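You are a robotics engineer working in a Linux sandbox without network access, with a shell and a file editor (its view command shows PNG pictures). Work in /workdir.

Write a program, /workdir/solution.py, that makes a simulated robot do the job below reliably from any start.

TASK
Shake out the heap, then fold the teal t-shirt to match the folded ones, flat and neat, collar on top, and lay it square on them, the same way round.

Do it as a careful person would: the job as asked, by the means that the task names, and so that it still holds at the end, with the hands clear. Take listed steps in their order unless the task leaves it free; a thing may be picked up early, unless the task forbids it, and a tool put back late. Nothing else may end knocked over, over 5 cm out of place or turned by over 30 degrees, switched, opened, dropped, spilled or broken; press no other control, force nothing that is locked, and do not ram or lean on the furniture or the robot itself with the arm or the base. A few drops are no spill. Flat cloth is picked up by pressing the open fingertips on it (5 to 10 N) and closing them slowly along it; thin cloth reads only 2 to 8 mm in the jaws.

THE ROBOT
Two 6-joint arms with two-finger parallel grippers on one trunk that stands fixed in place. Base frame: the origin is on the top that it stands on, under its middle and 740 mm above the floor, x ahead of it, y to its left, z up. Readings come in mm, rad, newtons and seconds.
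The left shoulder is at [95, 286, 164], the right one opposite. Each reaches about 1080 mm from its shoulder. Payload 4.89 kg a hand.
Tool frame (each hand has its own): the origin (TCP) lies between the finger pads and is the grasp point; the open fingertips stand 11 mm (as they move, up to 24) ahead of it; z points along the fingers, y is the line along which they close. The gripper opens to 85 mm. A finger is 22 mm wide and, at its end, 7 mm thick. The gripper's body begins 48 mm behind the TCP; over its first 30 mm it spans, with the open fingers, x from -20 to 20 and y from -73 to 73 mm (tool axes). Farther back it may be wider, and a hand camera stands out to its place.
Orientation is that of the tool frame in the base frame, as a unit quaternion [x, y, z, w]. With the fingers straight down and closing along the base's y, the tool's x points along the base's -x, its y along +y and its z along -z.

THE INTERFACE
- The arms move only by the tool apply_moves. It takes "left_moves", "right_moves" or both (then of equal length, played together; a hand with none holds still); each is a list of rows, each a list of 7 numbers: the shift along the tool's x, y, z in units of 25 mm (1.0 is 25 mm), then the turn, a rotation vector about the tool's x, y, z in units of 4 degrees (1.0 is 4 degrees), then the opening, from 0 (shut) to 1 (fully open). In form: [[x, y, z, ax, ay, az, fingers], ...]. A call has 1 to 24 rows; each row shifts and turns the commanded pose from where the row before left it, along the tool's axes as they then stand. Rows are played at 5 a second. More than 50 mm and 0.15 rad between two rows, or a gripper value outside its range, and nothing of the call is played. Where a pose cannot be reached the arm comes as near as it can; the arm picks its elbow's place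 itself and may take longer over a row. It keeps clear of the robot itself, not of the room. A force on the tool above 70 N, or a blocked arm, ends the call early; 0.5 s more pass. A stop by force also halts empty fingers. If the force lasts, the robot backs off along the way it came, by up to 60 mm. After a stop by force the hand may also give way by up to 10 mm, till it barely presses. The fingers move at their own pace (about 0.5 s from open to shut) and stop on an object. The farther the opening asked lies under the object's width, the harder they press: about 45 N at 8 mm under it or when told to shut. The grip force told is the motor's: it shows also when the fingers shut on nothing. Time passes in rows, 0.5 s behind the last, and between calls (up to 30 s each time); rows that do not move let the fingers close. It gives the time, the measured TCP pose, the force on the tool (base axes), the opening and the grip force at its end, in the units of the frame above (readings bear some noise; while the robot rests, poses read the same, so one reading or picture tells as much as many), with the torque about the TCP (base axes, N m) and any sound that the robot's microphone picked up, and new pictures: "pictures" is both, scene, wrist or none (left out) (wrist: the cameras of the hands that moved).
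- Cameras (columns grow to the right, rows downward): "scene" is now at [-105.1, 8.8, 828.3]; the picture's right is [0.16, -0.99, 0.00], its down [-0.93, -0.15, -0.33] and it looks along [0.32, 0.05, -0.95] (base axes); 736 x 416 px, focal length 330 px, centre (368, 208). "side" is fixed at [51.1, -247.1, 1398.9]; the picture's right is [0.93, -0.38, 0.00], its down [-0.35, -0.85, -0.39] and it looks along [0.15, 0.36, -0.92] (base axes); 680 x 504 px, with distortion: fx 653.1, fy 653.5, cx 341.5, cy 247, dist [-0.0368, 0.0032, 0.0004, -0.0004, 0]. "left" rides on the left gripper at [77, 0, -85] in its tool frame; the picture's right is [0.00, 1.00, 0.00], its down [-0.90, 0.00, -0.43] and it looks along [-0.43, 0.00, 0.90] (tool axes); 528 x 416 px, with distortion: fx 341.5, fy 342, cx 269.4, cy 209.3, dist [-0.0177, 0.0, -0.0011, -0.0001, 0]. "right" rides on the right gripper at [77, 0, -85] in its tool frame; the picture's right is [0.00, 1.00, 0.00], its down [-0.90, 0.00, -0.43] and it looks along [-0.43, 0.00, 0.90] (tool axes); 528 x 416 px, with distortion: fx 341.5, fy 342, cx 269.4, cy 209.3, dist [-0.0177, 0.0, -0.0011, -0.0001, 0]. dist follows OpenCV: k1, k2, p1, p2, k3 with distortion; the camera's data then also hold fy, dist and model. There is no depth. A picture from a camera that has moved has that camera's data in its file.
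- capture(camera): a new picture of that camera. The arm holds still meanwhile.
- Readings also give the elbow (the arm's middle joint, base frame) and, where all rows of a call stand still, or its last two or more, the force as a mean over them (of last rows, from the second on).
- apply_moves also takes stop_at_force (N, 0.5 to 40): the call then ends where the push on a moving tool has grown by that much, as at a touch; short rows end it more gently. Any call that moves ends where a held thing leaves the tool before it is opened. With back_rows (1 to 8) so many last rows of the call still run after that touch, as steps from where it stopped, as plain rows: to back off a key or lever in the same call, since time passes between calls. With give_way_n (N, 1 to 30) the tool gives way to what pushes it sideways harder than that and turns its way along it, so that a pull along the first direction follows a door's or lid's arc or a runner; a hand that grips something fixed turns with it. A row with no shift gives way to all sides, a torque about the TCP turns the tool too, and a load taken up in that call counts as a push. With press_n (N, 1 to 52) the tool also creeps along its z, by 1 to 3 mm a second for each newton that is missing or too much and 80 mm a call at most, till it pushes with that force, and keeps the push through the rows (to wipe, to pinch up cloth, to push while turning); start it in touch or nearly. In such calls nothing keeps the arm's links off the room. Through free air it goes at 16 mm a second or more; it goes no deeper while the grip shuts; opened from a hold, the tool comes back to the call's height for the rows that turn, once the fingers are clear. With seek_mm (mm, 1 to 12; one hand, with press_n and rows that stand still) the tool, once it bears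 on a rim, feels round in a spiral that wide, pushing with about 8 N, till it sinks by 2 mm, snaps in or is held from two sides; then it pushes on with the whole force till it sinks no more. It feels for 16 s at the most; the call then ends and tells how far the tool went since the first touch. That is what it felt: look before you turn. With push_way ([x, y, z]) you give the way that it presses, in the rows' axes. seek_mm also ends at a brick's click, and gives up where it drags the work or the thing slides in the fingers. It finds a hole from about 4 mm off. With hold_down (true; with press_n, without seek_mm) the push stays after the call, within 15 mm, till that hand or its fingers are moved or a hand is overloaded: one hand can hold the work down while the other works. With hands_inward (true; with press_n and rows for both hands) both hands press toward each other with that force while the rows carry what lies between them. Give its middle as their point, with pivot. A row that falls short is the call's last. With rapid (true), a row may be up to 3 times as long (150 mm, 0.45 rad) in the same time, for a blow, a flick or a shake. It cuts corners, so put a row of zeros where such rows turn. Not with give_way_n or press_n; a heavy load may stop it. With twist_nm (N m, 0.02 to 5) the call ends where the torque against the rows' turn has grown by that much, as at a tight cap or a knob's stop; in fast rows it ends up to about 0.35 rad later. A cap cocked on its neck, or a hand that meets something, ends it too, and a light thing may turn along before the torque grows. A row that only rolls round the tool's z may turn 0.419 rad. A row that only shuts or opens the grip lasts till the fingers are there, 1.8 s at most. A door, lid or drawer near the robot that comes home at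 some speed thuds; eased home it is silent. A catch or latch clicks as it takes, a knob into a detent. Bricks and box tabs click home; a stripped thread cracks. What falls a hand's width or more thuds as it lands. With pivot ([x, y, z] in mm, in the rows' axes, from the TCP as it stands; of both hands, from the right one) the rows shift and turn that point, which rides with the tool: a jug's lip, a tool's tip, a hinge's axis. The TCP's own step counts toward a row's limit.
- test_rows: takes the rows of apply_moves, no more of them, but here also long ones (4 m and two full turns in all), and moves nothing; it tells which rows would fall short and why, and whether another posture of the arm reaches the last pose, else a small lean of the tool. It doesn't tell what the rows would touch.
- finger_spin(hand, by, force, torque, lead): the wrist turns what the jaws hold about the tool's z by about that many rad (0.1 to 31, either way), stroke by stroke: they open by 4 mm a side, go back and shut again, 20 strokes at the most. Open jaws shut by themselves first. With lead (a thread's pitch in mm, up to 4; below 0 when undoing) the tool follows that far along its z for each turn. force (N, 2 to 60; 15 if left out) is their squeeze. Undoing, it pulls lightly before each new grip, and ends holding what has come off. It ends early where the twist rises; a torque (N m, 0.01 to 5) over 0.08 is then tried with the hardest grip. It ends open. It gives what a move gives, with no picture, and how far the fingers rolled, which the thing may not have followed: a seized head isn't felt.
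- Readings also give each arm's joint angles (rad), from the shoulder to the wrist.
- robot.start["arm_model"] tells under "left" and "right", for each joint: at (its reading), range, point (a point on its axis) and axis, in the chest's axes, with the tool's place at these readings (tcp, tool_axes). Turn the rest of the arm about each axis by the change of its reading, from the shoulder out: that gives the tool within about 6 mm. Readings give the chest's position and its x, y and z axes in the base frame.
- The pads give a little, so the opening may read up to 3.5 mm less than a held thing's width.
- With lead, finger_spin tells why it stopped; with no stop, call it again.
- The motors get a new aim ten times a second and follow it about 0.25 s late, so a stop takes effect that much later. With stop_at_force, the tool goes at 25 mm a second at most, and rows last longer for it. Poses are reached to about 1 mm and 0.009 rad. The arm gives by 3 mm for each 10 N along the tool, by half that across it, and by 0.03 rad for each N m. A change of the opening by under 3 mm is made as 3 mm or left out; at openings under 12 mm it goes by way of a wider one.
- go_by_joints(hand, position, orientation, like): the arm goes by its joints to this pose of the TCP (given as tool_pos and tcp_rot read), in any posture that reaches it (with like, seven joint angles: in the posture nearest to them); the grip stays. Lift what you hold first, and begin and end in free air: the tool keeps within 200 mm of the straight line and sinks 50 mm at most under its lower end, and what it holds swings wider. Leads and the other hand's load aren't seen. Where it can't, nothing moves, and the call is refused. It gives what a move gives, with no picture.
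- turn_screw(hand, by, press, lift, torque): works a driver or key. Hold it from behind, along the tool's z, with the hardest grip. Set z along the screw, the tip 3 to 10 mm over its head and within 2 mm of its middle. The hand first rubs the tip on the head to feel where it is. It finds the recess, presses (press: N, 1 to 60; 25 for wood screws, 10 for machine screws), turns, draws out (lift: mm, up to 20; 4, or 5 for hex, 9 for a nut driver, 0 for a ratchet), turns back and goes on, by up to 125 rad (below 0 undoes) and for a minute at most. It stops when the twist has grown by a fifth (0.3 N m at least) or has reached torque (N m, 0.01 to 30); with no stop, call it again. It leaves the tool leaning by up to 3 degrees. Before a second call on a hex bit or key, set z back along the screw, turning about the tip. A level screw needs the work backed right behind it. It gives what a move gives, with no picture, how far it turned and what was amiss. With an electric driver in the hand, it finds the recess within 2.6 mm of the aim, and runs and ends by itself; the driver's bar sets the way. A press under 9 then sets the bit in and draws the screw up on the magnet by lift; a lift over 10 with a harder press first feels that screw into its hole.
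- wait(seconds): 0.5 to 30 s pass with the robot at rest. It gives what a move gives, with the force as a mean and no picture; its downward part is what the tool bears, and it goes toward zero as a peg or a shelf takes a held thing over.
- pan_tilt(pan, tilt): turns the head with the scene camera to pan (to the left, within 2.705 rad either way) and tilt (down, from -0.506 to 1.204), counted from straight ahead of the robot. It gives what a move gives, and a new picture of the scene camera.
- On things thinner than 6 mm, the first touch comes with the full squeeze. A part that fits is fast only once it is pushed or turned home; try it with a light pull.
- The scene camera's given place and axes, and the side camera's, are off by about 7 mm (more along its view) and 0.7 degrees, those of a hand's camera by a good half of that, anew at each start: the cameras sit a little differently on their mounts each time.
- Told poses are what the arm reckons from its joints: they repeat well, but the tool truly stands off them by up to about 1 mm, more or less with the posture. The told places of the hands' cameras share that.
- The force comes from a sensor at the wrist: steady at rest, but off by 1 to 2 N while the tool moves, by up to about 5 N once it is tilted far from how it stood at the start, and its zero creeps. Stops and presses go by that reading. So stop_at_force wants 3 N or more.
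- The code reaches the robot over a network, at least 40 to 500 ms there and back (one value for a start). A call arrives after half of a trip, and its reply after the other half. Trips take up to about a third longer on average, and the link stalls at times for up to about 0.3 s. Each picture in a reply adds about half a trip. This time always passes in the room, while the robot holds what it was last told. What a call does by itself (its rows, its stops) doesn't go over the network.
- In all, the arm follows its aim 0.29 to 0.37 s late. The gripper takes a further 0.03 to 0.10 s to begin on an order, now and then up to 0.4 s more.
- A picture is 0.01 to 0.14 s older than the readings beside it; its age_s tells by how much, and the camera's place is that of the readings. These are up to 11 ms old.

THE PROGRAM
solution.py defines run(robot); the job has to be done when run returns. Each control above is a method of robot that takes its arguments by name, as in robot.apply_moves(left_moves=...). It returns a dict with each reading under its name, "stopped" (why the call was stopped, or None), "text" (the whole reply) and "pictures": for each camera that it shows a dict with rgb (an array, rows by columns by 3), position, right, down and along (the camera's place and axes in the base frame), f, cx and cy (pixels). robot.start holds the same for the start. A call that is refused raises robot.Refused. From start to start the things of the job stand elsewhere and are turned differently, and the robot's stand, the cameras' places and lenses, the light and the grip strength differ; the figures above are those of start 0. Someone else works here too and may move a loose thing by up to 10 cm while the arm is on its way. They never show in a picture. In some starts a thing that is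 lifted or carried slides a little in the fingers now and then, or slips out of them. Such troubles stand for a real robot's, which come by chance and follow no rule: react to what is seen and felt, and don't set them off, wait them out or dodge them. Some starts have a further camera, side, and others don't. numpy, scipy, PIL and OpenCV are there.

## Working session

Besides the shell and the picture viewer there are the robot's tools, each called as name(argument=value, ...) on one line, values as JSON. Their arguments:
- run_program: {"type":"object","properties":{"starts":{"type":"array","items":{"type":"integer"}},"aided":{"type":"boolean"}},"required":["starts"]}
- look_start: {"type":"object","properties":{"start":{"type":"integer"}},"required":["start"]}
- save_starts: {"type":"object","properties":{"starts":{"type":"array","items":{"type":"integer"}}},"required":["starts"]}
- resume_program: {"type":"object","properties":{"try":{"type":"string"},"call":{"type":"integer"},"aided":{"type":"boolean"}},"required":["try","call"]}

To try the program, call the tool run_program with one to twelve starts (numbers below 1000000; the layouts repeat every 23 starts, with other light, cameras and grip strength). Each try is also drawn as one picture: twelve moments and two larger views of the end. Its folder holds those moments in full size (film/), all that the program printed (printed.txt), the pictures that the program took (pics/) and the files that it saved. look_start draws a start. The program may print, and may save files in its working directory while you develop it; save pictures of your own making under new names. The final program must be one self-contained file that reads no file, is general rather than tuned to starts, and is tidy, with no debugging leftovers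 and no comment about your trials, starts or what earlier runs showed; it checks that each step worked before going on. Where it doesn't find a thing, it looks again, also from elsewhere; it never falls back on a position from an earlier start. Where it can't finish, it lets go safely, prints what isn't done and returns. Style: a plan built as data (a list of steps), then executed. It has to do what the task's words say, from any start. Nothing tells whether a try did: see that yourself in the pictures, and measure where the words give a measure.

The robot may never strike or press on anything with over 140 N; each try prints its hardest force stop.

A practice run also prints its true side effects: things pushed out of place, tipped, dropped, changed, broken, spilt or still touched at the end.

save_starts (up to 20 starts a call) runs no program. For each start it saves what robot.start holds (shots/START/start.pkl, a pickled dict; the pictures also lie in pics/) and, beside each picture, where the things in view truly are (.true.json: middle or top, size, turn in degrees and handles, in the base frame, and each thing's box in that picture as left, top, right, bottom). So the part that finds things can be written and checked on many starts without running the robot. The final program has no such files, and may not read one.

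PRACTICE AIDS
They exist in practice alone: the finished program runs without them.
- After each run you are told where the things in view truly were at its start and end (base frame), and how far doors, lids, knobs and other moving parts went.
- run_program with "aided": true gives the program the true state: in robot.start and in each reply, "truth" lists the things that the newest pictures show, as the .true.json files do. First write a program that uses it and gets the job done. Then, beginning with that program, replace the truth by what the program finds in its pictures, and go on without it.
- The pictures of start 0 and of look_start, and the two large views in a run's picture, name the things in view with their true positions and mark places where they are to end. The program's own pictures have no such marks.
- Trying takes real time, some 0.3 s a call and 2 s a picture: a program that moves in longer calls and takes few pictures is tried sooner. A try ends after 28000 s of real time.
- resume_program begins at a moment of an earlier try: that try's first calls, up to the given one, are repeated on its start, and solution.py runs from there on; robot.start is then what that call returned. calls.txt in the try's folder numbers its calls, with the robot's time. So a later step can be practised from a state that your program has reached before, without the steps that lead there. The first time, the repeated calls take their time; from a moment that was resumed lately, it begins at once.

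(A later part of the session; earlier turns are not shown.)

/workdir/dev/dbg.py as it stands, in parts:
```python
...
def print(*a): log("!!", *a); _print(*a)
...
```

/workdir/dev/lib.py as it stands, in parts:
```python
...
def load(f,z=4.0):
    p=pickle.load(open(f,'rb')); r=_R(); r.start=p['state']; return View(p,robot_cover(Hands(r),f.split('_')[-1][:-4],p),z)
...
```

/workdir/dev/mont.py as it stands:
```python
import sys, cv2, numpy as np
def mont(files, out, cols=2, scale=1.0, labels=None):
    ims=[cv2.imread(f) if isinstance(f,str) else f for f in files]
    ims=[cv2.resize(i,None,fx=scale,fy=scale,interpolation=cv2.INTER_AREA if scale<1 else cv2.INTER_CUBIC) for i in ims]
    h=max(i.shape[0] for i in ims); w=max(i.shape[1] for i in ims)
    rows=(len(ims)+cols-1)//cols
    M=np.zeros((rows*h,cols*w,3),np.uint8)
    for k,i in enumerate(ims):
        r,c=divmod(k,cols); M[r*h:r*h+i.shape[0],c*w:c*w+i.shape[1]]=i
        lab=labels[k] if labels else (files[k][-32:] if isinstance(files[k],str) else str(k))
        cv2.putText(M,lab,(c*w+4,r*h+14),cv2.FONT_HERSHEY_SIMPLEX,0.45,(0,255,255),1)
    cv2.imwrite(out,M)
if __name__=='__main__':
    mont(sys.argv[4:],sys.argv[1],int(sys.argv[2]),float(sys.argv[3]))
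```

View /workdir/dev/a.png

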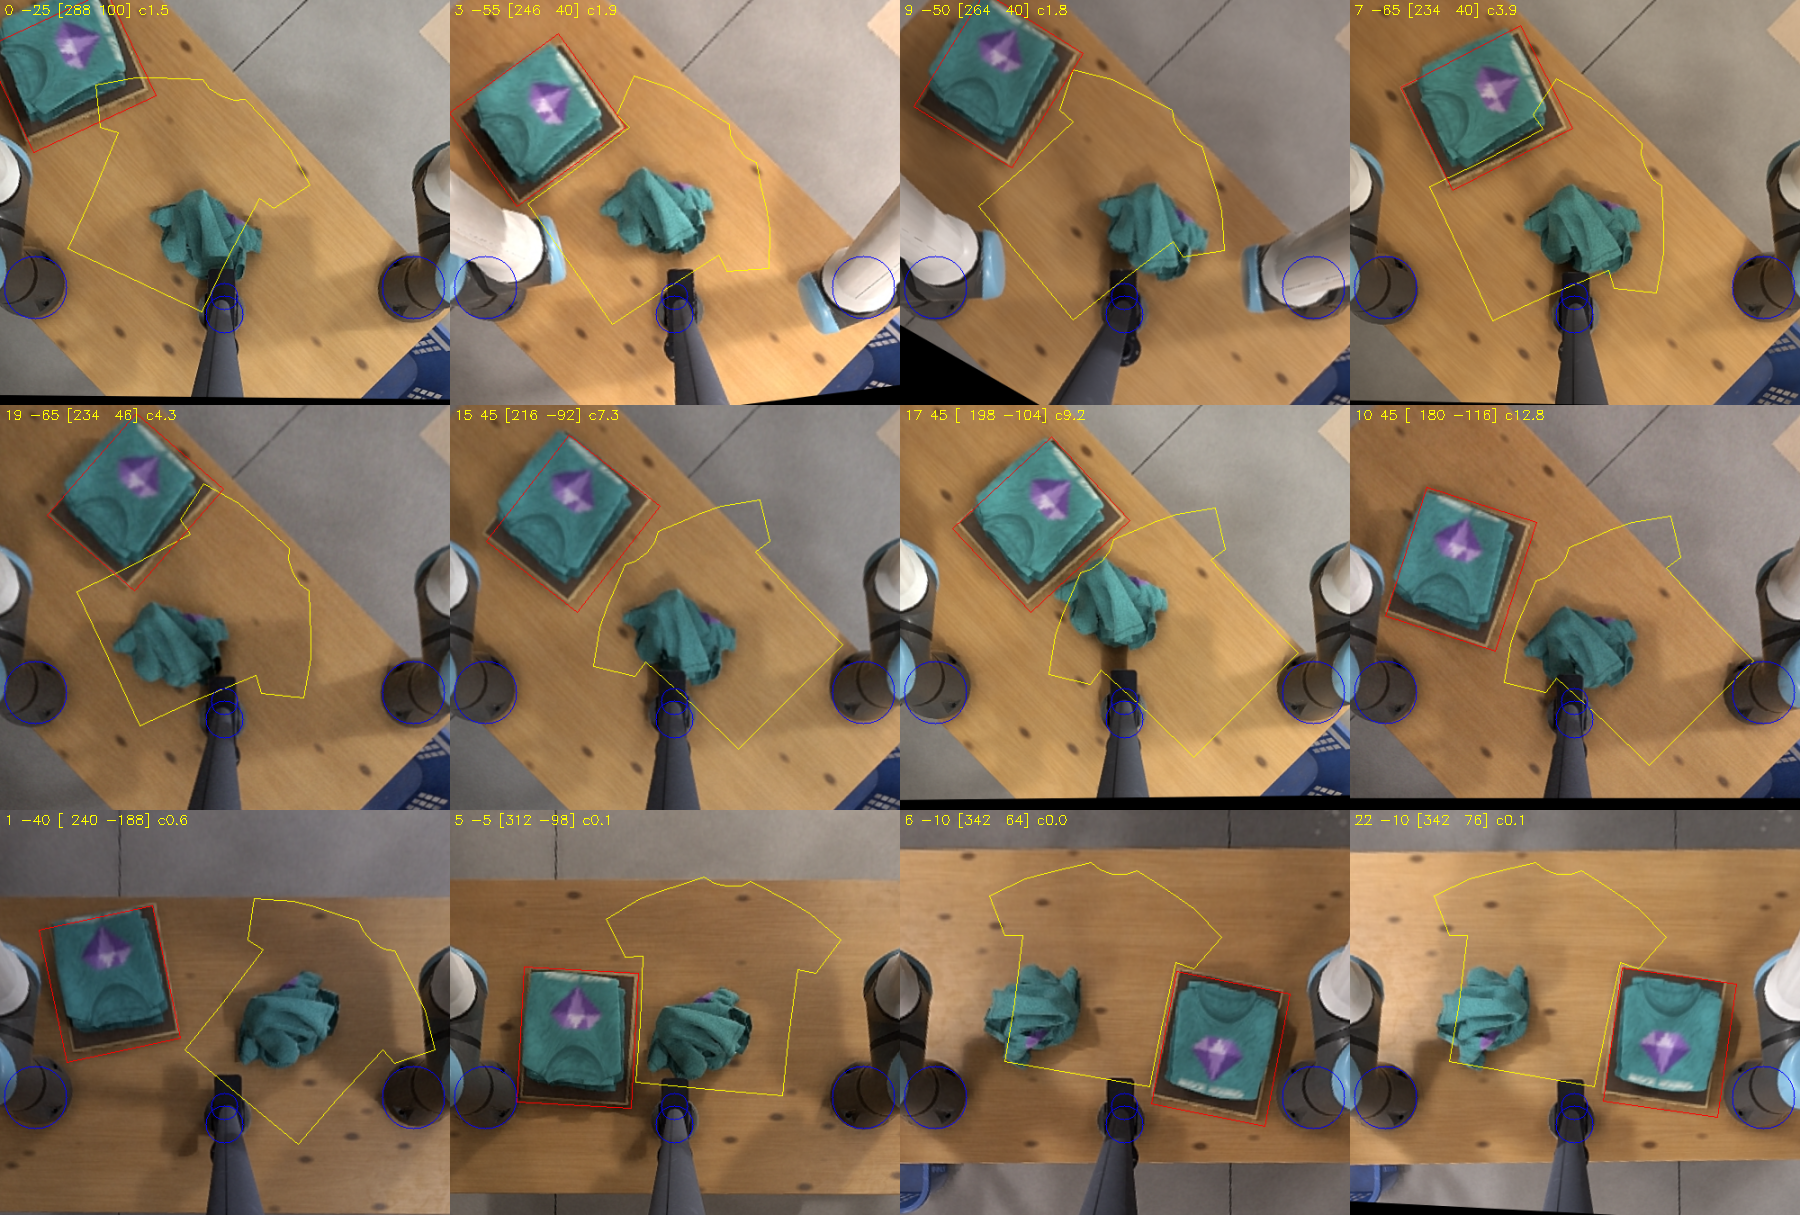

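```bash
cd /workdir; export OMP_NUM_THREADS=1; python3 dev/oshow.py 6 2.6 -50,650,-450,350 '012_start11:25-99left,25-99right' '012_start12:25-99left,25-99right' '012_start14:25-99left,25-99right' '012_start20:25-99left,25-99right' '012_start34:25-99left,25-99right' '012_start35:25-99left,25-99right'; sed -n 1,200p dev/e9.py | head -120
```

```text
import os, re
START = int(re.findall(r"start(\d+)", os.getcwd())[0])
def rooms(q):
    L = {h: forward(h, np.nan_to_num(q[h]))[2] for h in HANDS}
    between = gap(L["left"], L["right"])
    own = np.minimum(own_room("left", q["left"]), own_room("right", q["right"]))
    return between, own
def run(robot):
    A = Eyes(robot); rng = np.random.default_rng(START); out = []; t0 = _time.time()
    while _time.time() - t0 < 330:
        n = 3000; P = {}; R = {}; q = {}; P0 = {}; q0 = {}; kind = len(out) % 2
        for h in HANDS:
            P[h] = rng.uniform([20, -450, 150], [600, 450, 420], (n, 3))
            le = heading(rng.uniform(-4, 4, n)).T * rng.uniform(0, 1.0, (n, 1))
            R[h] = spin(np.stack([le[:, 1], -le[:, 0], 0 * le[:, 0]], 1)) @ spin(UP * rng.uniform(-3.2, 3.2, (n, 1))) @ np.diag([-1., 1, -1])
            P0[h] = P[h] + 110 * unit(rng.normal(size=(n, 3))); P0[h][:, 2] = np.maximum(P0[h][:, 2], 150)
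            q[h] = inverse(h, P[h], R[h]); q0[h] = inverse(h, P0[h], R[h])
        b, o = rooms(q); b0, o0 = rooms(q0)
        ok = (b0 > 55) & (o0 > 40) & ((b > -10) & (b < 45) & (o > 40) if kind else (o > -15) & (o < 30) & (b > 70))
        for k in np.flatnonzero(ok)[:1]:
            try: A.travel({h: (P0[h][k], R[h][k]) for h in HANDS}, floor=150, opening={h: [0, 0.5][rng.integers(2)] for h in HANDS})
            except Trouble as e:
                if "stopped" in str(e): out.append(dict(kind="travel", text=A.now["text"], stopped=A.now["stopped"], q={h: A.joints(h) for h in HANDS}))
                if "stopped" in str(e) or rng.random() < 0.2:
                    for h in HANDS:
                        try: A.call("go_by_joints", hand=h, position=REST[h][0].tolist(), orientation=[0, 1, 0, 0])
                        except robot.Refused: pass
                continue
            err0 = {h: norm(A.place(h) - P0[h][k]) for h in HANDS}; text0 = A.now["text"]; s0 = {h: A.joints(h) for h in HANDS}
            rows = {h: [list(A.axes(h).T @ (P[h][k] - A.place(h)) / 25 / 10) + [0, 0, 0, A.opening[h]]] * 10 for h in HANDS}
            t = robot.test_rows(**{h + "_moves": rows[h] for h in HANDS})
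            A.send(rows)
            out.append(dict(kind=kind, s0=s0, goal={h: q[h][k] for h in HANDS}, q={h: A.joints(h) for h in HANDS}, err={h: norm(A.place(h) - P[h][k]) for h in HANDS}, err0=err0,
                            test=t["text"], keys=list(t), text=A.now["text"], text0=text0, stopped=A.now["stopped"], w={h: A.width(h) for h in HANDS}, b=b[k], o=o[k]))
            _pickle.dump(out, open("probe.pk", "wb"))
            A.send({h: [list(A.axes(h).T @ (P0[h][k] - A.place(h)) / 25 / 4) + [0, 0, 0, A.opening[h]]] * 4 for h in HANDS})
    print(len(out))
```

View /workdir/dev/a.png

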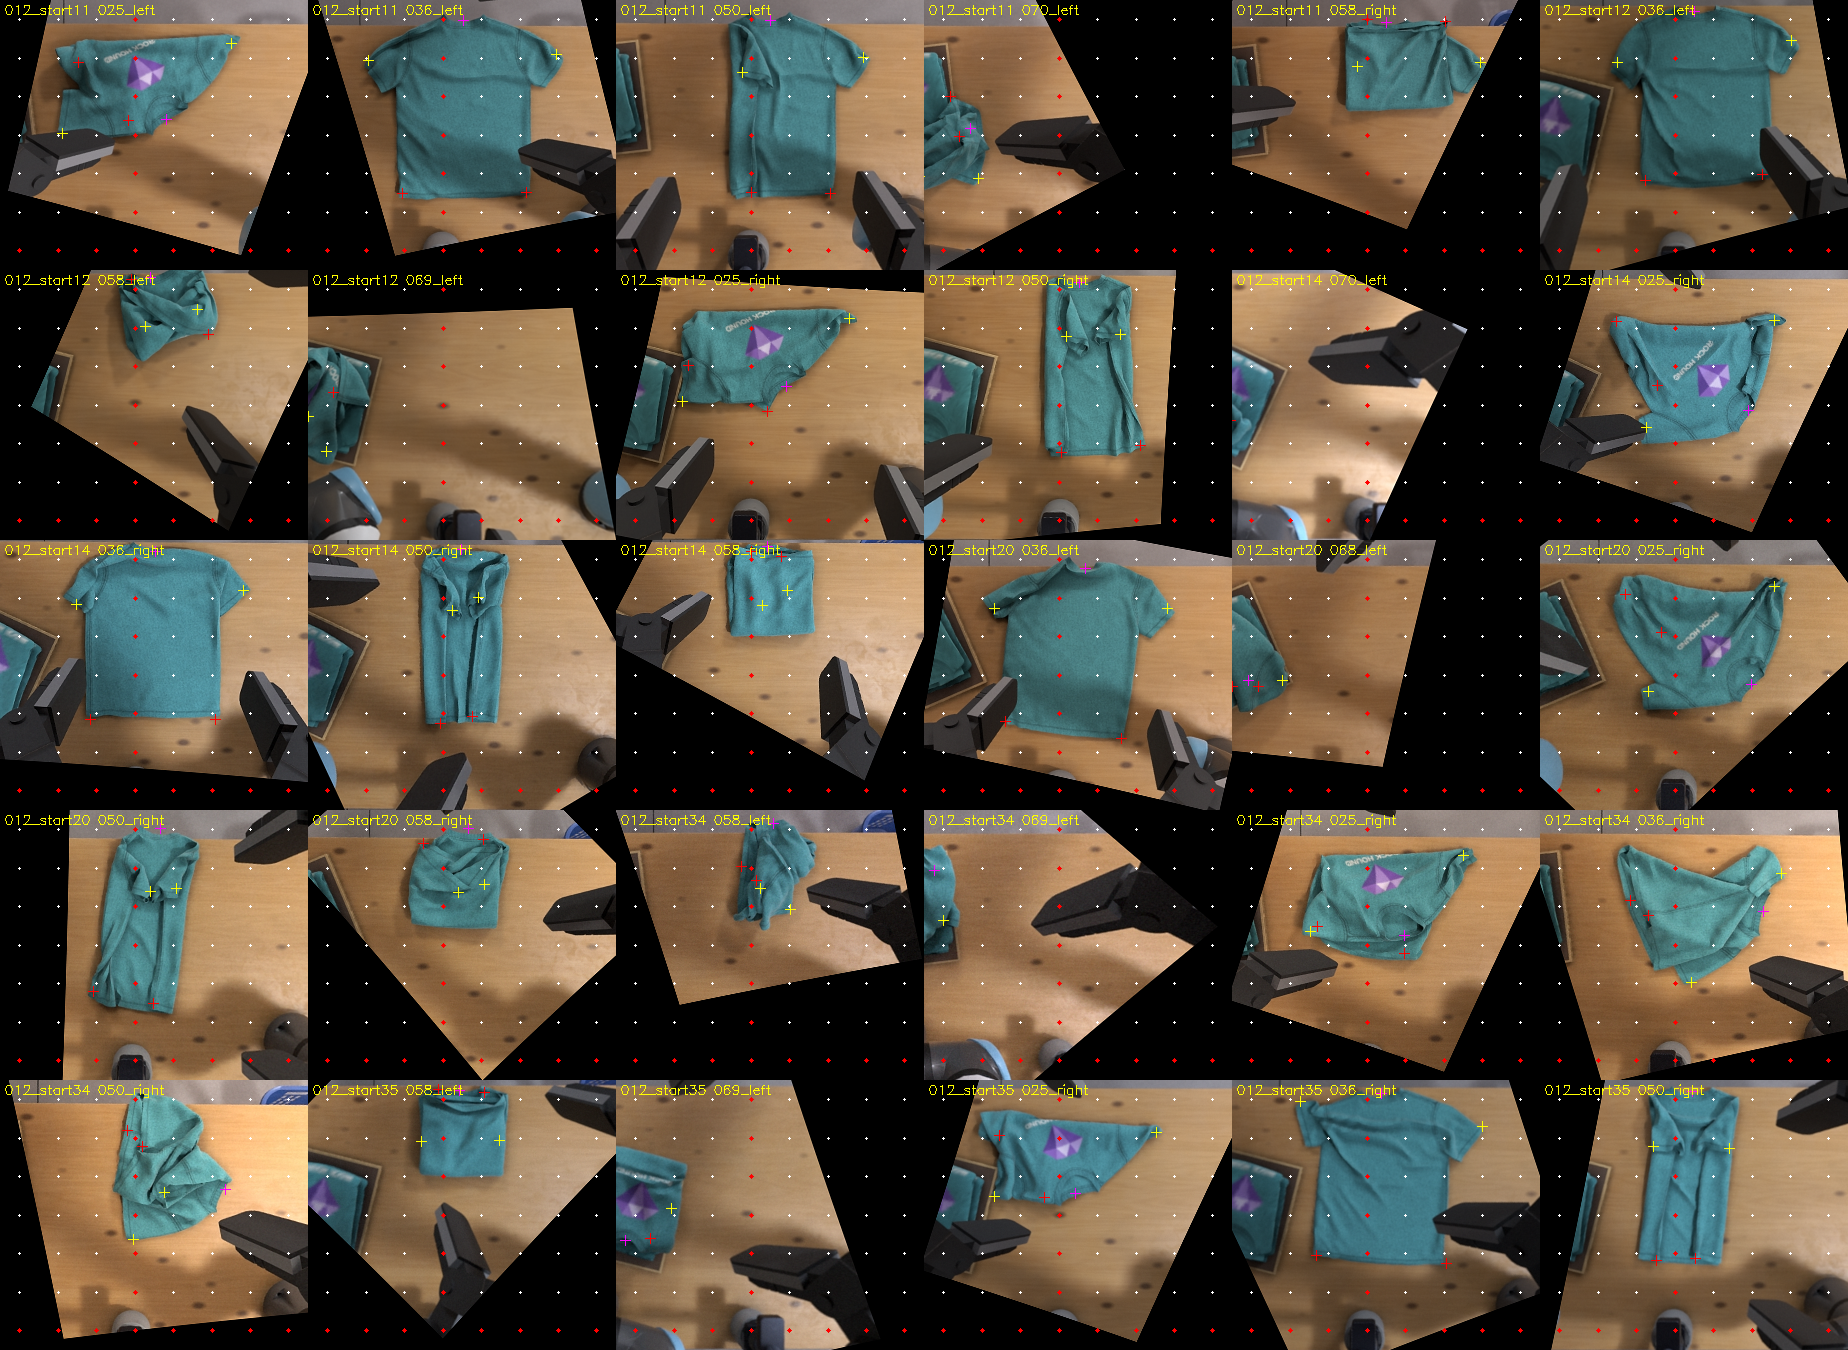

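```bash
cd /workdir; grep -h STOP runs/01[245]_*/log.txt | sed 's/.*STOP//' | sed 's/[0-9.]\+/N/g' | sort | uniq -c | sort -rn | head; grep -h '!!' runs/015_*/log.txt | sort | uniq -c | sort -rn; cat runs/015_start11/log.txt | cut -c1-220 | head -120; cat dev/mock.py
```

```text
      8  stopped in row N (left hand): the force on the tool changed by as much as was asked; the c
      5  stopped in row N (right hand): the force on the tool changed by as much as was asked; the 
      2  stopped in row N (left hand): the held thing left the tool; the commanded pose is now the 
      2  stopped in row N (left hand): the force on the tool passed its limit at N N (the readings
      1  stopped in row N (left hand): the arm was blocked (arm near the other arm); the commanded 
     21 !! shake it out and lay it face down: the shoulders do not show
     12 !! take hold of the shirt: the cloth is not in the fingers
      8 !! survey the table: no place on the table is fit for folding
      3 !! lay it half open: the arms have no room to carry the cloth there
      3 !! Not done: shake it out and lay it face down; check that it lies flat; fold the right side in; fold the left side in; fold it in half; lay it on the pile; check it on the pile
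      2 !! lay it half open: an arm fell short
      2 !! Not done: survey the table; take hold of the shirt; find two corners; lay it half open; shake it out and lay it face down; check that it lies flat; fold the right side in; fold the left side in; fold it in half; lay it on the pile; check it on the pile
      2 !! Not done: find two corners; lay it half open; shake it out and lay it face down; check that it lies flat; fold the right side in; fold the left side in; fold it in half; lay it on the pile; check it on the pile
      1 !! lay it half open: no room for the arms on this way
      1 !! Not done: take hold of the shirt; find two corners; lay it half open; shake it out and lay it face down; check that it lies flat; fold the right side in; fold the left side in; fold it in half; lay it on the pile; check it on the pile
      1 !! Not done: lay it on the pile; check it on the pile
      1 !! Not done: lay it half open; shake it out and lay it face down; check that it lies flat; fold the right side in; fold the left side in; fold it in half; lay it on the pile; check it on the pile
      1 !! Not done: check that it lies flat; fold the right side in; fold the left side in; fold it in half; lay it on the pile; check it on the pile
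#1 t=2.6 real=3 cpu=1  travel<survey | l [230, 770, 308] F[0.7, -0.3, 0.3] w85.1 | r [231, -769, 308] F[-0.4, 0.2, 0.4] w85.1
#2 t=3.9 real=5 cpu=1  head_view<survey
     truth [[185.0, 40.0, 2.0], [237.0, -25.0, 5.0], [222.0, -80.0, 1.0], [224.0, 101.0, 1.0]] neck [345.0, -49.0, 9.0] open 0.18 top 88.0
#3 t=6.3 real=8 cpu=1  travel<look<measure_pile<survey | l [378, 433, 442] F[0.5, 0.4, 0.0] w85.1 | r [500, -472, 277] F[0.1, 0.2, 0.0] w85.1
#4 t=6.3 real=9 cpu=1 left look<measure_pile<survey
     truth [[185.0, 40.0, 2.0], [237.0, -25.0, 5.0], [222.0, -80.0, 1.0], [224.0, 101.0, 1.0]] neck [345.0, -49.0, 9.0] open 0.18 top 88.0
#5 t=20.8 real=73 cpu=14  travel<grab_heap<take_hold | l [230, 770, 309] F[0.2, 0.1, 0.0] w85.1 | r [231, -770, 307] F[-0.1, 0.4, 0.5] w85.1
#6 t=21.9 real=74 cpu=14  head_view<grab_heap<take_hold
     truth [[185.0, 40.0, 2.0], [237.0, -25.0, 5.0], [222.0, -80.0, 1.0], [224.0, 101.0, 1.0]] neck [345.0, -49.0, 9.0] open 0.18 top 88.0
#7 t=25.3 real=79 cpu=14  travel<approach<grab_heap<take_hold | l [251, 0, 79] F[1.3, 0.3, -0.1] w38.4 | r [230, -770, 308] F[-0.1, 0.4, -0.2] w85.1
#8 t=26.3 real=87 cpu=14  approach<grab_heap<take_hold | l [255, 0, 38] F[0.0, 0.4, 2.3] w38.4
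#9 t=28.4 real=116 cpu=14  grip<grab_heap<take_hold | l [254, 0, 38] F[0.2, -0.1, 2.4] w3.5
#10 t=29.8 real=136 cpu=14  take_hold | l [255, 0, 199] F[0.0, 0.7, -0.3] w3.2
#11 t=32.2 real=161 cpu=14  take_far_tip<find_corners | l [282, -125, 590] F[1.3, -0.5, -0.5] w3.2
#12 t=35.0 real=188 cpu=14  take_far_tip<find_corners | l [356, 99, 235] F[0.7, -1.0, 0.7] w3.2
#13 t=37.9 real=216 cpu=14  travel<look<take_far_tip<find_corners | r [305, -73, 376] F[-0.4, -0.2, 0.5] w85.1
#14 t=37.9 real=218 cpu=14 right look<take_far_tip<find_corners
     truth [[343.0, 30.0, 38.0], [377.0, 43.0, 122.0], [401.0, -22.0, 1.0], [206.0, -48.0, 1.0]] neck [387.0, -4.0, 4.0] open 0.17 top 247.0
#15 t=39.9 real=235 cpu=14  travel<approach<pinch<take_far_tip<find_corners | r [201, -47, 47] F[-0.1, 0.7, 0.1] w41.6
#16 t=40.9 real=245 cpu=14  approach<pinch<take_far_tip<find_corners | r [199, -47, 6] F[-0.1, 1.2, 2.0] w41.6
#17 t=42.7 real=268 cpu=14  pinch<take_far_tip<find_corners | r [200, -46, 6] F[1.0, 0.4, 6.3] w2.9
#18 t=44.1 real=288 cpu=14  grip<find_corners | l [356, 98, 235] F[1.1, -1.3, 1.3] w84.8
#19 t=45.5 real=303 cpu=14  find_corners | r [200, -47, 127] F[0.3, 0.0, -1.0] w2.6
#20 t=48.2 real=328 cpu=14  travel<find_corners | l [231, 771, 309] F[1.1, -0.1, 0.0] w84.8
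#21 t=51.2 real=359 cpu=14  take_far_tip<find_corners | r [285, 123, 590] F[-0.1, -0.1, -1.3] w2.6
#22 t=54.4 real=386 cpu=14  take_far_tip<find_corners | r [382, -194, 234] F[0.4, 0.3, -1.0] w2.6
#23 t=57.5 real=411 cpu=14  travel<look<take_far_tip<find_corners | l [302, 15, 401] F[0.2, -0.1, 0.4] w84.8
#24 t=57.5 real=412 cpu=14 left look<take_far_tip<find_corners
     truth [[284.0, -61.0, 19.0], [240.0, 71.0, 2.0], [301.0, 87.0, 13.0], [375.0, -178.0, 232.0]] neck [354.0, -93.0, 14.0] open 0.24 top 243.0
#25 t=60.0 real=431 cpu=14  travel<approach<pinch<take_far_tip<find_corners | l [246, 65, 47] F[0.2, -0.2, 0.6] w42.2
#26 t=61.1 real=441 cpu=14  approach<pinch<take_far_tip<find_corners | l [246, 66, 6] F[0.6, -0.8, 1.0] w42.2
#27 t=63.6 real=459 cpu=14  pinch<take_far_tip<find_corners | l [246, 65, 6] F[1.1, -0.2, 5.5] w2.6
#28 t=65.0 real=471 cpu=14  find_corners | l [246, 67, 127] F[1.0, -0.4, 0.5] w2.6
#29 t=66.9 real=488 cpu=14  lay_open | l [292, 188, 391] F[1.6, -0.9, 0.0] w2.6 | r [292, -190, 390] F[-0.1, 0.0, -1.2] w2.6
#30 t=70.3 real=516 cpu=14  put<lay_open | l [483, 214, 15] F[0.3, 0.3, 2.8] w2.6 | r [483, -216, 14] F[-1.6, -0.4, 2.1] w2.6
#31 t=71.5 real=524 cpu=14  grip<put<lay_open | l [483, 214, 14] F[0.7, 0.9, 2.2] w34.6 | r [483, -216, 14] F[-1.3, 0.3, 1.6] w34.6
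#32 t=72.7 real=532 cpu=14  put<lay_open | l [507, 215, 79] F[1.3, 1.4, 2.0] w34.6 | r [507, -215, 79] F[-1.3, 0.5, 1.3] w34.6
#33 t=74.7 real=537 cpu=14  travel<look<see<shake_out | l [353, 54, 441] F[1.2, 0.2, 1.8] w85.1 | r [501, -470, 278] F[0.0, 0.4, 0.1] w85.1
#34 t=74.7 real=538 cpu=14 left look<see<shake_out
     truth [[293.0, 47.0, 5.0], [483.0, 231.0, 23.0], [296.0, 102.0, 1.0], [487.0, -196.0, 16.0]] neck [228.0, -143.0, 5.0] open 0.54 top 48.0
#35 t=77.6 real=540 cpu=15  travel<approach<pinch<lay_by_shoulders<shake_out | l [212, -14, 47] F[0.2, -0.4, 0.9] w41.9 | r [369, -198, 46] F[0.1, 0.3, 0.3] w42.2
#36 t=78.6 real=545 cpu=15  approach<pinch<lay_by_shoulders<shake_out | l [214, -14, 6] F[0.2, 0.6, 2.0] w41.9 | r [368, -197, 6] F[-0.2, 0.1, 0.1] w42.2
#37 t=80.9 real=568 cpu=15  pinch<lay_by_shoulders<shake_out | l [215, -15, 6] F[2.6, -0.1, 7.8] w3.5 | r [369, -196, 5] F[-0.6, 2.4, 8.7] w2.6
#38 t=84.0 real=598 cpu=15  lay_by_shoulders<shake_out | l [270, 84, 507] F[1.1, -1.3, 0.1] w3.5 | r [269, -145, 507] F[0.7, 0.9, -0.5] w2.6
#39 t=87.0 real=624 cpu=15  shake<lay_by_shoulders<shake_out | l [271, 84, 507] F[0.8, -0.5, 0.1] w3.5 | r [269, -145, 507] F[0.0, -0.2, -0.8] w2.6
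#40 t=89.1 real=637 cpu=15  shift<lay_by_shoulders<shake_out | l [270, 108, 507] F[0.8, -2.6, 0.4] w3.5 | r [269, -169, 507] F[-0.2, 2.1, -0.1] w2.6 STOP stopped in row 5 (right hand): the force on the tool changed by as
#41 t=93.3 real=674 cpu=15  put<lay_by_shoulders<shake_out | l [548, 121, 14] F[0.4, -2.3, 1.4] w3.5 | r [550, -153, 15] F[-1.4, 2.0, 1.3] w2.6
#42 t=94.5 real=683 cpu=15  grip<put<lay_by_shoulders<shake_out | l [548, 121, 14] F[0.9, 0.4, 1.2] w34.6 | r [550, -154, 15] F[-0.7, 0.3, 1.3] w34.6
#43 t=95.7 real=691 cpu=15  put<lay_by_shoulders<shake_out | l [574, 120, 80] F[1.3, 0.2, 0.9] w34.6 | r [573, -151, 79] F[-1.0, 0.6, 1.8] w34.6
#44 t=98.1 real=698 cpu=15  travel<look<see<see_shirt<check_flat | l [355, 16, 490] F[0.4, -1.0, -1.1] w85.1 | r [501, -471, 277] F[0.8, 0.1, -0.1] w85.1
#45 t=98.1 real=699 cpu=15 left look<see<see_shirt<check_flat
     truth [[173.0, -48.0, 7.0], [206.0, 203.0, 2.0], [420.0, 160.0, 5.0], [447.0, -216.0, 9.0]] neck [523.0, -15.0, 6.0] open 0.74 top 40.0
#46 t=102.1 real=703 cpu=16  travel<approach<pinch<fold_side | l [750, 571, 759] F[1.0, -0.3, -1.0] w41.9 | r [500, 53, 414] F[0.2, 0.7, -2.0] w41.9
#47 t=106.3 real=708 cpu=16  travel<approach<pinch<fold_side | l [449, -205, 47] F[-0.1, -0.4, -0.1] w41.9 | r [192, -59, 46] F[-0.4, -0.4, 0.5] w41.9
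#48 t=108.2 real=718 cpu=16  approach<pinch<fold_side | l [448, -203, 6] F[0.8, 0.7, 1.0] w41.9 | r [190, -59, 6] F[-0.3, 0.3, 0.6] w41.9
#49 t=110.5 real=741 cpu=16  pinch<fold_side | l [448, -203, 4] F[2.2, 1.1, 6.6] w3.8 | r [191, -58, 6] F[0.1, 0.6, 8.4] w3.5
#50 t=113.9 real=771 cpu=16  put<fold_side | l [496, 48, 13] F[2.5, -0.7, 1.2] w3.8 | r [203, 9, 13] F[-0.1, -1.0, 2.6] w3.5
#51 t=115.3 real=783 cpu=16  grip<put<fold_side | l [496, 48, 13] F[1.8, -1.0, 4.0] w34.6 | r [203, 9, 13] F[-0.1, 0.5, 3.6] w34.9
#52 t=116.5 real=790 cpu=16  put<fold_side | l [501, 72, 80] F[1.8, -0.9, 1.3] w33.9 | r [208, 35, 81] F[-0.5, -0.5, 0.2] w34.6
#53 t=120.2 real=792 cpu=16  travel<look<see<see_shirt<fold_side | l [500, 471, 278] F[0.1, -1.2, -0.3] w85.1 | r [428, 1, 437] F[-1.0, 0.0, -0.6] w84.8
#54 t=120.2 real=793 cpu=16 right look<see<see_shirt<fold_side
     truth [[184.0, 12.0, 12.0], [206.0, 203.0, 2.0], [419.0, 157.0, 5.0], [491.0, 54.0, 22.0]] neck [526.0, -17.0, 6.0] open 0.57 top 40.0
#55 t=122.9 real=796 cpu=16  travel<approach<pinch<fold_side | l [229, 214, 46] F[0.4, 0.3, 0.1] w41.9 | r [471, 215, 46] F[0.0, -0.1, 0.5] w41.6
#56 t=123.9 real=800 cpu=16  approach<pinch<fold_side | l [229, 214, 6] F[0.4, 0.1, 1.0] w41.9 | r [471, 213, 6] F[-0.4, -0.1, 1.4] w41.6
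#57 t=126.2 real=824 cpu=16  pinch<fold_side | l [230, 213, 6] F[1.2, -1.5, 7.1] w2.9 | r [471, 213, 6] F[-1.2, -1.2, 6.5] w2.6
#58 t=128.5 real=850 cpu=16  put<fold_side | l [220, 166, 14] F[-0.1, 0.3, 0.4] w2.6 | r [443, 77, 14] F[0.0, 0.5, -0.5] w2.6
#59 t=129.7 real=862 cpu=16  grip<put<fold_side | l [220, 167, 14] F[-0.3, 1.1, 2.1] w33.9 | r [444, 77, 14] F[-0.7, 0.9, 1.7] w34.6
#60 t=130.9 real=872 cpu=16  put<fold_side | l [215, 142, 80] F[-0.3, 0.7, -1.0] w33.6 | r [440, 52, 80] F[-0.6, 0.3, -0.5] w34.6
#61 t=133.3 real=877 cpu=16  travel<look<see<see_shirt<fold_side | l [403, -24, 397] F[-0.7, 0.4, -0.5] w85.1 | r [498, -470, 280] F[0.1, -0.2, 0.2] w85.1
#62 t=133.3 real=878 cpu=16 left look<see<see_shirt<fold_side
     truth [[185.0, 17.0, 11.0], [207.0, 181.0, 15.0], [412.0, 150.0, 18.0], [489.0, 56.0, 22.0]] neck [527.0, -13.0, 6.0] open 0.48 top 40.0
#63 t=136.9 real=882 cpu=17  travel<approach<pinch<fold_side | l [305, 178, 47] F[-0.7, -0.4, 0.9] w41.6 | r [421, 155, 46] F[0.1, 0.1, 0.2] w41.9
#64 t=137.9 real=888 cpu=17  approach<pinch<fold_side | l [305, 178, 6] F[0.6, 0.1, 2.5] w41.6 | r [422, 154, 7] F[-0.4, -0.1, 4.9] w42.2
#65 t=140.2 real=914 cpu=17  pinch<fold_side | l [306, 177, 7] F[-0.2, 0.8, 8.4] w3.2 | r [422, 155, 9] F[-0.3, 0.1, 8.9] w5.1
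#66 t=142.1 real=939 cpu=17  put<fold_side | l [304, 173, 14] F[-0.2, 1.2, -0.1] w3.2 | r [419, 149, 14] F[0.2, 1.6, 4.4] w4.5
#67 t=144.2 real=958 cpu=17  grip<put<fold_side | l [305, 172, 14] F[0.3, 0.2, 1.8] w34.9 | r [420, 150, 15] F[-0.2, 0.3, 2.1] w35.5
#68 t=145.4 real=967 cpu=17  put<fold_side | l [300, 148, 80] F[-0.6, -0.2, -1.2] w33.9 | r [416, 126, 77] F[0.4, 1.1, -0.1] w34.6
#69 t=147.7 real=971 cpu=17  travel<look<see<see_shirt<fold_side | l [497, 471, 280] F[0.5, -0.1, 0.1] w85.1 | r [369, 42, 460] F[0.8, 0.4, -1.1] w85.1
#70 t=147.7 real=971 cpu=17 right look<see<see_shirt<fold_side
     truth [[189.0, 22.0, 11.0], [215.0, 195.0, 14.0], [411.0, 157.0, 16.0], [490.0, 63.0, 22.0]] neck [526.0, -7.0, 6.0] open 0.48 top 40.0
#71 t=150.6 real=974 cpu=18  travel<approach<pinch<fold_half | l [222, 179, 46] F[0.0, 0.2, 0.2] w41.9 | r [186, 7, 46] F[0.4, -0.3, 0.2] w41.9
#72 t=151.7 real=979 cpu=18  approach<pinch<fold_half | l [222, 179, 6] F[0.5, 0.1, 1.1] w41.9 | r [187, 6, 7] F[0.1, 0.4, 1.9] w41.9
#73 t=155.5 real=1020 cpu=18  pinch<fold_half | l [222, 178, 6] F[1.3, 1.5, 6.4] w4.5 | r [187, 7, 8] F[1.2, 1.3, 6.5] w4.8
#74 t=157.7 real=1042 cpu=18  fold_half | l [222, 179, 160] F[0.4, 0.3, 0.1] w4.5 | r [187, 6, 160] F[-0.3, 0.4, -0.7] w4.5
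#75 t=157.7 real=1044 cpu=18 left fold_half
     truth [[192.0, 19.0, 180.0], [225.0, 192.0, 169.0], [352.0, 165.0, 28.0], [428.0, 73.0, 22.0]] neck [466.0, 2.0, 6.0] open 0.41 top 181.0
#76 t=157.7 real=1046 cpu=18 right fold_half
     truth [[192.0, 19.0, 180.0], [225.0, 192.0, 169.0], [352.0, 165.0, 28.0], [428.0, 73.0, 22.0]] neck [466.0, 2.0, 6.0] open 0.41 top 181.0
#77 t=159.1 real=1056 cpu=18  head_view<fold_half
     truth [[192.0, 19.0, 180.0], [225.0, 192.0, 169.0], [352.0, 165.0, 28.0], [428.0, 73.0, 22.0]] neck [466.0, 2.0, 6.0] open 0.41 top 181.0
#78 t=162.8 real=1092 cpu=18  put<fold_half | l [578, 110, 25] F[1.0, 1.0, 2.4] w3.8 | r [545, -63, 27] F[-2.0, 0.5, 1.9] w4.5
#79 t=164.0 real=1104 cpu=18  grip<put<fold_half | l [578, 110, 25] F[1.4, 0.7, 2.2] w33.9 | r [545, -63, 27] F[-1.7, 0.6, 2.2] w34.6
#80 t=165.4 real=1115 cpu=18  put<fold_half | l [603, 105, 92] F[1.7, 1.1, 1.5] w33.9 | r [570, -67, 91] F[-1.0, -0.3, 1.7] w34.6
#81 t=168.6 real=1118 cpu=18  travel<look<measure_pile<stack | l [418, 439, 440] F[1.1, -0.3, 0.9] w85.1 | r [499, -471, 276] F[-0.2, 0.2, 0.4] w85.1
#82 t=168.6 real=1119 cpu=18 left look<measure_pile<stack
     truth [[570.0, -51.0, 2.0], [593.0, 119.0, 13.0], [406.0, 150.0, 42.0], [443.0, 69.0, 19.0]] neck [479.0, 0.0, 6.0] open 0.28 top 54.0
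#83 t=171.3 real=1121 cpu=18  travel<look<see<see_shirt<stack | l [499, 471, 278] F[0.3, -0.2, 0.9] w85.1 | r [481, 1, 223] F[-1.3, -0.9, 1.0] w85.1
#84 t=171.3 real=1122 cpu=18 right look<see<see_shirt<stack
     truth [[570.0, -51.0, 2.0], [593.0, 119.0, 13.0], [406.0, 150.0, 42.0], [443.0, 69.0, 19.0]] neck [479.0, 0.0, 6.0] open 0.28 top 54.0
#85 t=174.2 real=1124 cpu=19  travel<approach<pinch<stack | l [387, 136, 63] F[0.9, 0.3, 1.3] w38.1 | r [363, -20, 63] F[0.0, -0.3, 0.5] w38.1
#86 t=175.2 real=1131 cpu=19  approach<pinch<stack | l [387, 136, 23] F[0.1, -0.1, 2.4] w38.1 | r [363, -23, 22] F[0.8, 0.3, 0.6] w38.1
#87 t=178.4 real=1168 cpu=19  pinch<stack | l [387, 136, 18] F[-0.4, 0.0, 5.6] w3.5 | r [363, -22, 15] F[-0.6, -0.6, 4.9] w4.8
#88 t=183.5 real=1229 cpu=19  stack | l [246, 456, 333] F[1.1, -0.4, 0.8] w3.2 | r [264, 297, 334] F[-0.9, 0.0, 0.6] w3.8
#89 t=187.7 real=1288 cpu=19  put<stack | l [487, 488, 67] F[-0.4, 0.6, 3.9] w3.2 | r [508, 329, 68] F[-1.7, -0.3, 3.7] w3.8
#90 t=188.9 real=1299 cpu=19  grip<put<stack | l [487, 488, 67] F[0.6, 0.5, 2.0] w33.9 | r [509, 328, 67] F[-0.4, -0.3, 0.9] w33.9
#91 t=190.2 real=1308 cpu=19  put<stack | l [513, 490, 133] F[1.2, 0.3, 2.0] w33.9 | r [534, 332, 133] F[-0.4, 0.0, 0.4] w33.9
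#92 t=193.4 real=1311 cpu=19  travel<look<check_stack | l [408, 352, 542] F[-0.5, 1.4, 1.0] w85.1 | r [500, -470, 277] F[0.0, 0.7, 0.6] w84.8
#93 t=193.4 real=1312 cpu=19 left look<check_stack
     truth [[340.0, 245.0, 17.0], [327.0, 498.0, 33.0], [473.0, 504.0, 68.0], [333.0, 381.0, 58.0]] neck [276.0, 386.0, 52.0] open 0.31 top 97.0
#94 t=195.4 real=1313 cpu=19  travel<clear | l [499, 470, 278] F[0.8, -0.9, 0.9] w85.1 | r [500, -470, 278] F[-0.2, 0.0, 0.4] w84.8
"""Stand-in for the robot with painted pictures: checks control flow and that calls are well formed."""
import os, runpy, time
exec(open('/workdir/dev/lib.py').read())
def texture(f):
    v=load(f); m=max(blobs(solid(v)),key=lambda b:area(b&(norm(GRID-[380,-60])<200))); return v.rgb,m
class Mock:
    class Refused(Exception): pass
    def __init__(s, n):
        s.start=pickle.load(open(f'/workdir/shots/{n}/start.pkl','rb')); s.st=dict(s.start); s.eyes=Eyes(s)
        v,table,s.pile=site_of(n); s.bg=np.where((table>0)[...,None],np.uint8([170,125,80]),np.uint8([130,125,125]))
        m=solid(v)&~filled(s.pile(CORNERS*(PILE_HALF+45)))&(table>0); s.cloth=[(blobs(m)[0],(50,125,125))]
        s.D=texture('/workdir/runs/012_start14/p025_right.pkl'); s.sides=set(); s.cam=dict(s.start['pictures']['scene']); s.cpu=time.process_time()
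    def out(s,**k): return {**s.st,'pictures':{},'stopped':None,**k}
    def frames(s):
        f=sys._getframe(); d={}
        while f: d.setdefault(f.f_code.co_name,f.f_locals); f=f.f_back
        return d
    def released(s):
        d=s.frames(); job=d['run']['job']; T=(50,125,125)
        if 'lay_open' in d:
            P=job.lane.local(GRID)+[370,-60]; s.cloth=[(sample(s.D[1],P)>.5,np.dstack([sample(s.D[0][...,k],P) for k in range(3)]).astype(np.uint8))]
        elif 'lay_by_shoulders' in d: s.F=Frame(job.bed.origin+[4,-6],job.bed.angle+.03); s.sides=set(); s.cloth=[(filled(s.F(EDGE)),T)]
        elif 'fold_side' in d:
            s.sides.add(d['fold_side']['side']); E=EDGE.copy(); E[:,1]=np.clip(E[:,1],-107 if -1 in s.sides else -999,107 if 1 in s.sides else 999); s.cloth=[(filled(s.F(E)),T)]
        elif 'fold_half' in d: s.cloth=[(filled(s.F(CORNERS*[117,107]+[117-overhang(job.site,s.F),0])),T)]
        elif 'stack' in d: s.cloth=[]
    def apply_moves(s,**k):
        lim=3 if k.get('rapid') else 1; opened=False
        for h in HANDS:
            rows=k.get(h+'_moves')
            if not rows: continue
            assert len(rows)<=24
            p=np.array(s.st[h+'_tool_pos'],float); R=Rotation.from_quat(s.st[h+'_tcp_rot']).as_matrix()
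            for r in rows:
                r=np.array(r); assert norm(r[:3])*25<=50*lim and np.radians(norm(r[3:6])*4)<=0.15*lim and 0<=r[6]<=1, r
                p=p+R@r[:3]*25*(0.3 if 'stop_at_force' in k else 1); R=R@spin(np.radians(r[3:6]*4))
            q=inverse(h,p,R)[0]; opened|=s.st[h+'_width']<10 and rows[-1][6]>0
            s.st.update({h+'_tool_pos':p.tolist(),h+'_tcp_rot':Rotation.from_matrix(R).as_quat().tolist(),h+'_joint angles':np.insert(q,2,0).tolist(),h+'_width':max(4.5,85*rows[-1][6])})
            n=len(rows)
        s.st['clock']+=0.7+0.2*n
        if opened: s.released()
        return s.out()
    def render(s,cam):
        d=s.frames()
        if 'take_far_tip' in d:
            L=d['take_far_tip']; F=Frame(L['landing'],bearing(L['toward'])); s.cloth=[(filled(F([[-20,10],[40,-70],[230,0],[60,70]])),(50,125,125))]
        top=s.bg.copy()
        for m,c in s.cloth: top[m]=c[m] if np.ndim(c)==3 else c
        pile=np.zeros_like(top); pile[filled(s.pile(CORNERS*PILE_HALF))]=(50,125,125); pile[filled(s.pile(GEM*[-1,1]+[35,0]))]=(120,70,170)
        h,w=cam['rgb'].shape[:2]; u,v=np.meshgrid(np.arange(w),np.arange(h)); cam={**cam,'dist':[0.]*5,'fy':cam['f']}
        ray=np.asarray(cam['along'])+((u-cam['cx'])/cam['f'])[...,None]*cam['right']+((v-cam['cy'])/cam['f'])[...,None]*cam['down']
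        def at_z(im,z):
            P=cam['position']+ray*((z-cam['position'][2])/np.minimum(ray[...,2],-1e-3))[...,None]; c=((P[...,:2]-CORNER)/CELL).astype(np.float32)
            return cv2.remap(im,c[...,1],c[...,0],cv2.INTER_NEAREST)
        a,b=at_z(top,4),at_z(pile,45); cam['rgb']=np.where(b.any(-1,keepdims=True),b,a); return cam
    def capture(s,camera):
        m=s.eyes.mounts[camera]; p=np.array(s.st[camera+'_tool_pos']); R=Rotation.from_quat(s.st[camera+'_tcp_rot']).as_matrix()
        return s.out(pictures={camera:s.render({**m,'position':p+R@m['position'],**{k:R@m[k] for k in ('right','down','along')}})})
    def pan_tilt(s,pan,tilt):
        s.st['clock']+=1.4; a=np.array([np.cos(pan)*np.cos(tilt),np.sin(pan)*np.cos(tilt),-np.sin(tilt)]); r=np.array([np.sin(pan),-np.cos(pan),0])
        return s.out(pictures={'scene':s.render({**s.cam,'position':np.array(s.cam['position']),'along':a,'right':r,'down':np.cross(a,r)})})
    def wait(s,seconds): s.st['clock']+=seconds; return s.out()
if __name__=='__main__':
  for n in map(int,sys.argv[1:]):
    d=f'/tmp/mock/m_start{n}'; os.system(f'rm -rf {d}'); os.makedirs(d); os.chdir(d); t=time.process_time(); M=Mock(n)
    runpy.run_path('/workdir/solution.py')['run'](M)
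    print('==',n,'clock %.0f cpu %.0f'%(M.st['clock'],time.process_time()-t),flush=True)
```

```bash
cd /workdir; python3 - <<'E'
import pickle,glob,re,collections
c=collections.Counter()
for f in glob.glob('runs/013_*/probe.pk'):
    for o in pickle.load(open(f,'rb')):
        if o.get('stopped') or 'short' in o['text']:
            c[re.sub(r'[-0-9.]+','N',str(o['stopped'])+' || '+o['text'][:330])]+=1
for k,v in c.most_common(6): print(v,k,'\n')
E
cat runs/015_start2/calls.txt | tail -8 | cut -c1-300
```

```text
12 None || clock: N
left_tool_pos: [N, N, N]
left_tcp_rot: [N, N, N, N]
left_ft_force: [N, N, N]
left_torque: [N, N, N]
left_width: N
left_grip_force: N
left_joint angles: [N, N, N, N, N, N, N]
left_elbow: [N, N, N]
right_tool_pos: [N, N 

8 None || clock: N
left_tool_pos: [N, N, N]
left_tcp_rot: [N, N, N, N]
left_ft_force: [N, N, N]
left_torque: [N, N, N]
left_width: N
left_grip_force: N
left_joint angles: [N, N, N, N, N, N, N]
left_elbow: [N, N, N]
right_tool_pos: [N, N, N 

7 None || clock: N
left_tool_pos: [N, N, N]
left_tcp_rot: [N, N, N, N]
left_ft_force: [N, N, N]
left_torque: [N, N, N]
left_width: N
left_grip_force: N
left_joint angles: [N, N, N, N, N, N, N]
left_elbow: [N, N, N]
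left hand out of reach, approa 

7 None || clock: N
left_tool_pos: [N, N, N]
left_tcp_rot: [N, N, N, N]
left_ft_force: [N, N, N]
left_torque: [N, N, N]
left_width: N
left_grip_force: N
left_joint angles: [N, N, N, N, N, N, N]
left_elbow: [N, N, N]
left hand out of reach, approach 

7 None || clock: N
left_tool_pos: [N, N, N]
left_tcp_rot: [N, N, N, N]
left_ft_force: [N, N, N]
left_torque: [N, N, N]
left_width: N
left_grip_force: N
left_joint angles: [N, N, N, N, N, N, N]
left_elbow: [N, N, N]
right_tool_pos: [N, N,  

7 None || clock: N
left_tool_pos: [N, N, N]
left_tcp_rot: [N, N, N, N]
left_ft_force: [N, N, N]
left_torque: [N, N, N]
left_width: N
left_grip_force: N
left_joint angles: [N, N, N, N, N, N, N]
left_elbow: [N, N, N]
left hand out of reach, approac 

69 201.7 s pan_tilt
70 204.3 s apply_moves
71 204.5 s capture
72 236.6 s apply_moves
73 237.8 s pan_tilt
74 240.5 s apply_moves
75 240.7 s capture
76 273.5 s apply_moves
```

```bash
cd /workdir; python3 - <<'E'
import pickle,glob,re,collections
c=collections.Counter()
for f in glob.glob('runs/013_*/probe.pk'):
    for o in pickle.load(open(f,'rb')):
        L=[l for l in o['text'].splitlines() if not re.match(r'(left_|right_|clock|chest|head)',l)]
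        c[re.sub(r'[-0-9.]+','N',' | '.join(L))[:420]]+=1
for k,v in c.most_common(8): print(v,k,'\n')
E
grep -h -B3 -A1 'fell short' runs/015_start[23]/log.txt | cut -c1-200;  grep -h -B2 -A1 'passed its limit' runs/01[245]*/log.txt | cut -c1-230
```

```text
189 left joints allow a turn about the tool's z of: [N, N] | right joints allow a turn about the tool's z of: [N, N] 

79 left joints allow a turn about the tool's z of: [N, N] | right joints allow a turn about the tool's z of: [N, N] | stops so far: N 

14 left hand out of reach, approached as far as the arm can: row N (row N: the arm would meet the robot's body; short by N mm and N rad) | left joints allow a turn about the tool's z of: [N, N] | right joints allow a turn about the tool's z of: [N, N] 

14 right hand out of reach, approached as far as the arm can: row N (row N: the arm would meet the robot's body; short by N mm and N rad) | left joints allow a turn about the tool's z of: [N, N] | right joints allow a turn about the tool's z of: [N, N] 

8 right hand out of reach, approached as far as the arm can: row N (row N: the arm would meet the robot's body; short by N mm and N rad) | left joints allow a turn about the tool's z of: [N, N] | right joints allow a turn about the tool's z of: [N, N] | stops so far: N 

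7 left hand out of reach, approached as far as the arm can: row N (row N: the arm would meet the other arm; short by N mm and N rad) | left joints allow a turn about the tool's z of: [N, N] | right joints allow a turn about the tool's z of: [N, N] 

7 left joints allow a turn about the tool's z of: [N, N] | right joints allow a turn about the tool's z of: [N, N] | stops so far: N | stopped in row N (left hand): the arm was blocked (arm near the other arm); the commanded pose is now the measured one 

6 left hand out of reach, approached as far as the arm can: row N (row N: the arm would meet the robot's body; short by N mm and N rad) | left joints allow a turn about the tool's z of: [N, N] | right joints allow a turn about the tool's z of: [N, N] | stops so far: N 

#28 t=69.9 real=449 cpu=17  find_corners | l [316, 114, 128] F[0.3, -0.6, -0.6] w2.4
#29 t=71.7 real=467 cpu=17  lay_open | l [369, 171, 389] F[-0.3, -1.6, 0.6] w2.4 | r [124, -120, 390] F[0.5, 1.3, -1.4] w2.9
#30 t=74.7 real=497 cpu=17  put<lay_open | l [448, 135, 85] F[-0.3, -0.9, 0.3] w2.4 | r [168, -189, 91] F[-0.1, 0.5, -0.1] w2.9
!! lay it half open: an arm fell short
#31 t=76.1 real=512 cpu=17  grip<let_go | l [448, 136, 85] F[0.2, -0.7, 0.2] w42.4 | r [168, -189, 91] F[-0.3, 0.6, -0.1] w42.9
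--
#28 t=72.8 real=509 cpu=22  find_corners | l [292, 161, 128] F[0.2, 0.3, 0.0] w3.6
#29 t=74.3 real=522 cpu=22  lay_open | l [305, 162, 390] F[0.4, 0.0, 0.7] w3.6 | r [115, -169, 391] F[0.3, 0.3, 0.1] w3.2
#30 t=77.0 real=546 cpu=22  put<lay_open | l [389, 139, 85] F[0.1, 0.2, 0.7] w3.6 | r [163, -226, 95] F[0.1, 0.6, 1.3] w3.2
!! lay it half open: an arm fell short
#31 t=78.1 real=557 cpu=22  grip<let_go | l [390, 138, 85] F[0.0, 0.5, 0.6] w42.3 | r [163, -226, 95] F[0.1, 0.6, 1.2] w43.2
#52 t=119.8 real=851 cpu=2.2 apply_moves  go<take<half_fold | l [160, 23, 30] F[-50.8, -12.9, -4.3] w42.5 | r [180, -50, 37] F[50.0, 12.6, 4.9] w42.5
#53 t=121.6 real=863 cpu=2.2 apply_moves  take<half_fold<fold_all | l [161, 23, 26] F[-51.1, -5.2, 14.9] w3.6 | r [180, -50, 32] F[51.9, -3.3, 19.1] w0.0
#54 t=123.0 real=876 cpu=2.2 apply_moves  go<half_fold<fold_all | l [190, 20, 64] F[-0.2, 0.1, 0.5] w3.6 | r [204, -51, 74] F[0.1, -0.3, 0.8] w0.0 STOP stopped in row 4 (left hand): the force on the tool passed its limit at 80 N (
#55 t=127.8 real=904 cpu=2.2 apply_moves  go<letgo<half_fold | l [386, 17, 54] F[-0.4, -0.1, 0.2] w33.6 | r [393, -61, 68] F[-0.6, 0.2, 0.3] w34.1
--
cost 0.19 ['right', 'left']
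#43 t=85.7 real=702 cpu=1.9 apply_moves  travel<take<side_fold | l [277, 371, 80] F[0.3, -0.1, -0.3] w42.0 | r [509, 173, 78] F[0.0, -0.3, 0.0] w41.6
#44 t=86.8 real=706 cpu=1.9 apply_moves  go<take<side_fold | l [278, 371, 70] F[-1.2, -0.6, 4.6] w42.0 | r [509, 173, 60] F[0.3, -0.3, -0.6] w41.6 STOP stopped in row 2 (left hand): the force on the tool passed its limit at 70 N (
#45 t=88.6 real=717 cpu=1.9 apply_moves  take<side_fold<fold_all | l [278, 371, 71] F[-0.5, 1.1, 7.3] w0.0 | r [509, 173, 53] F[0.1, -0.3, 0.5] w0.0
```

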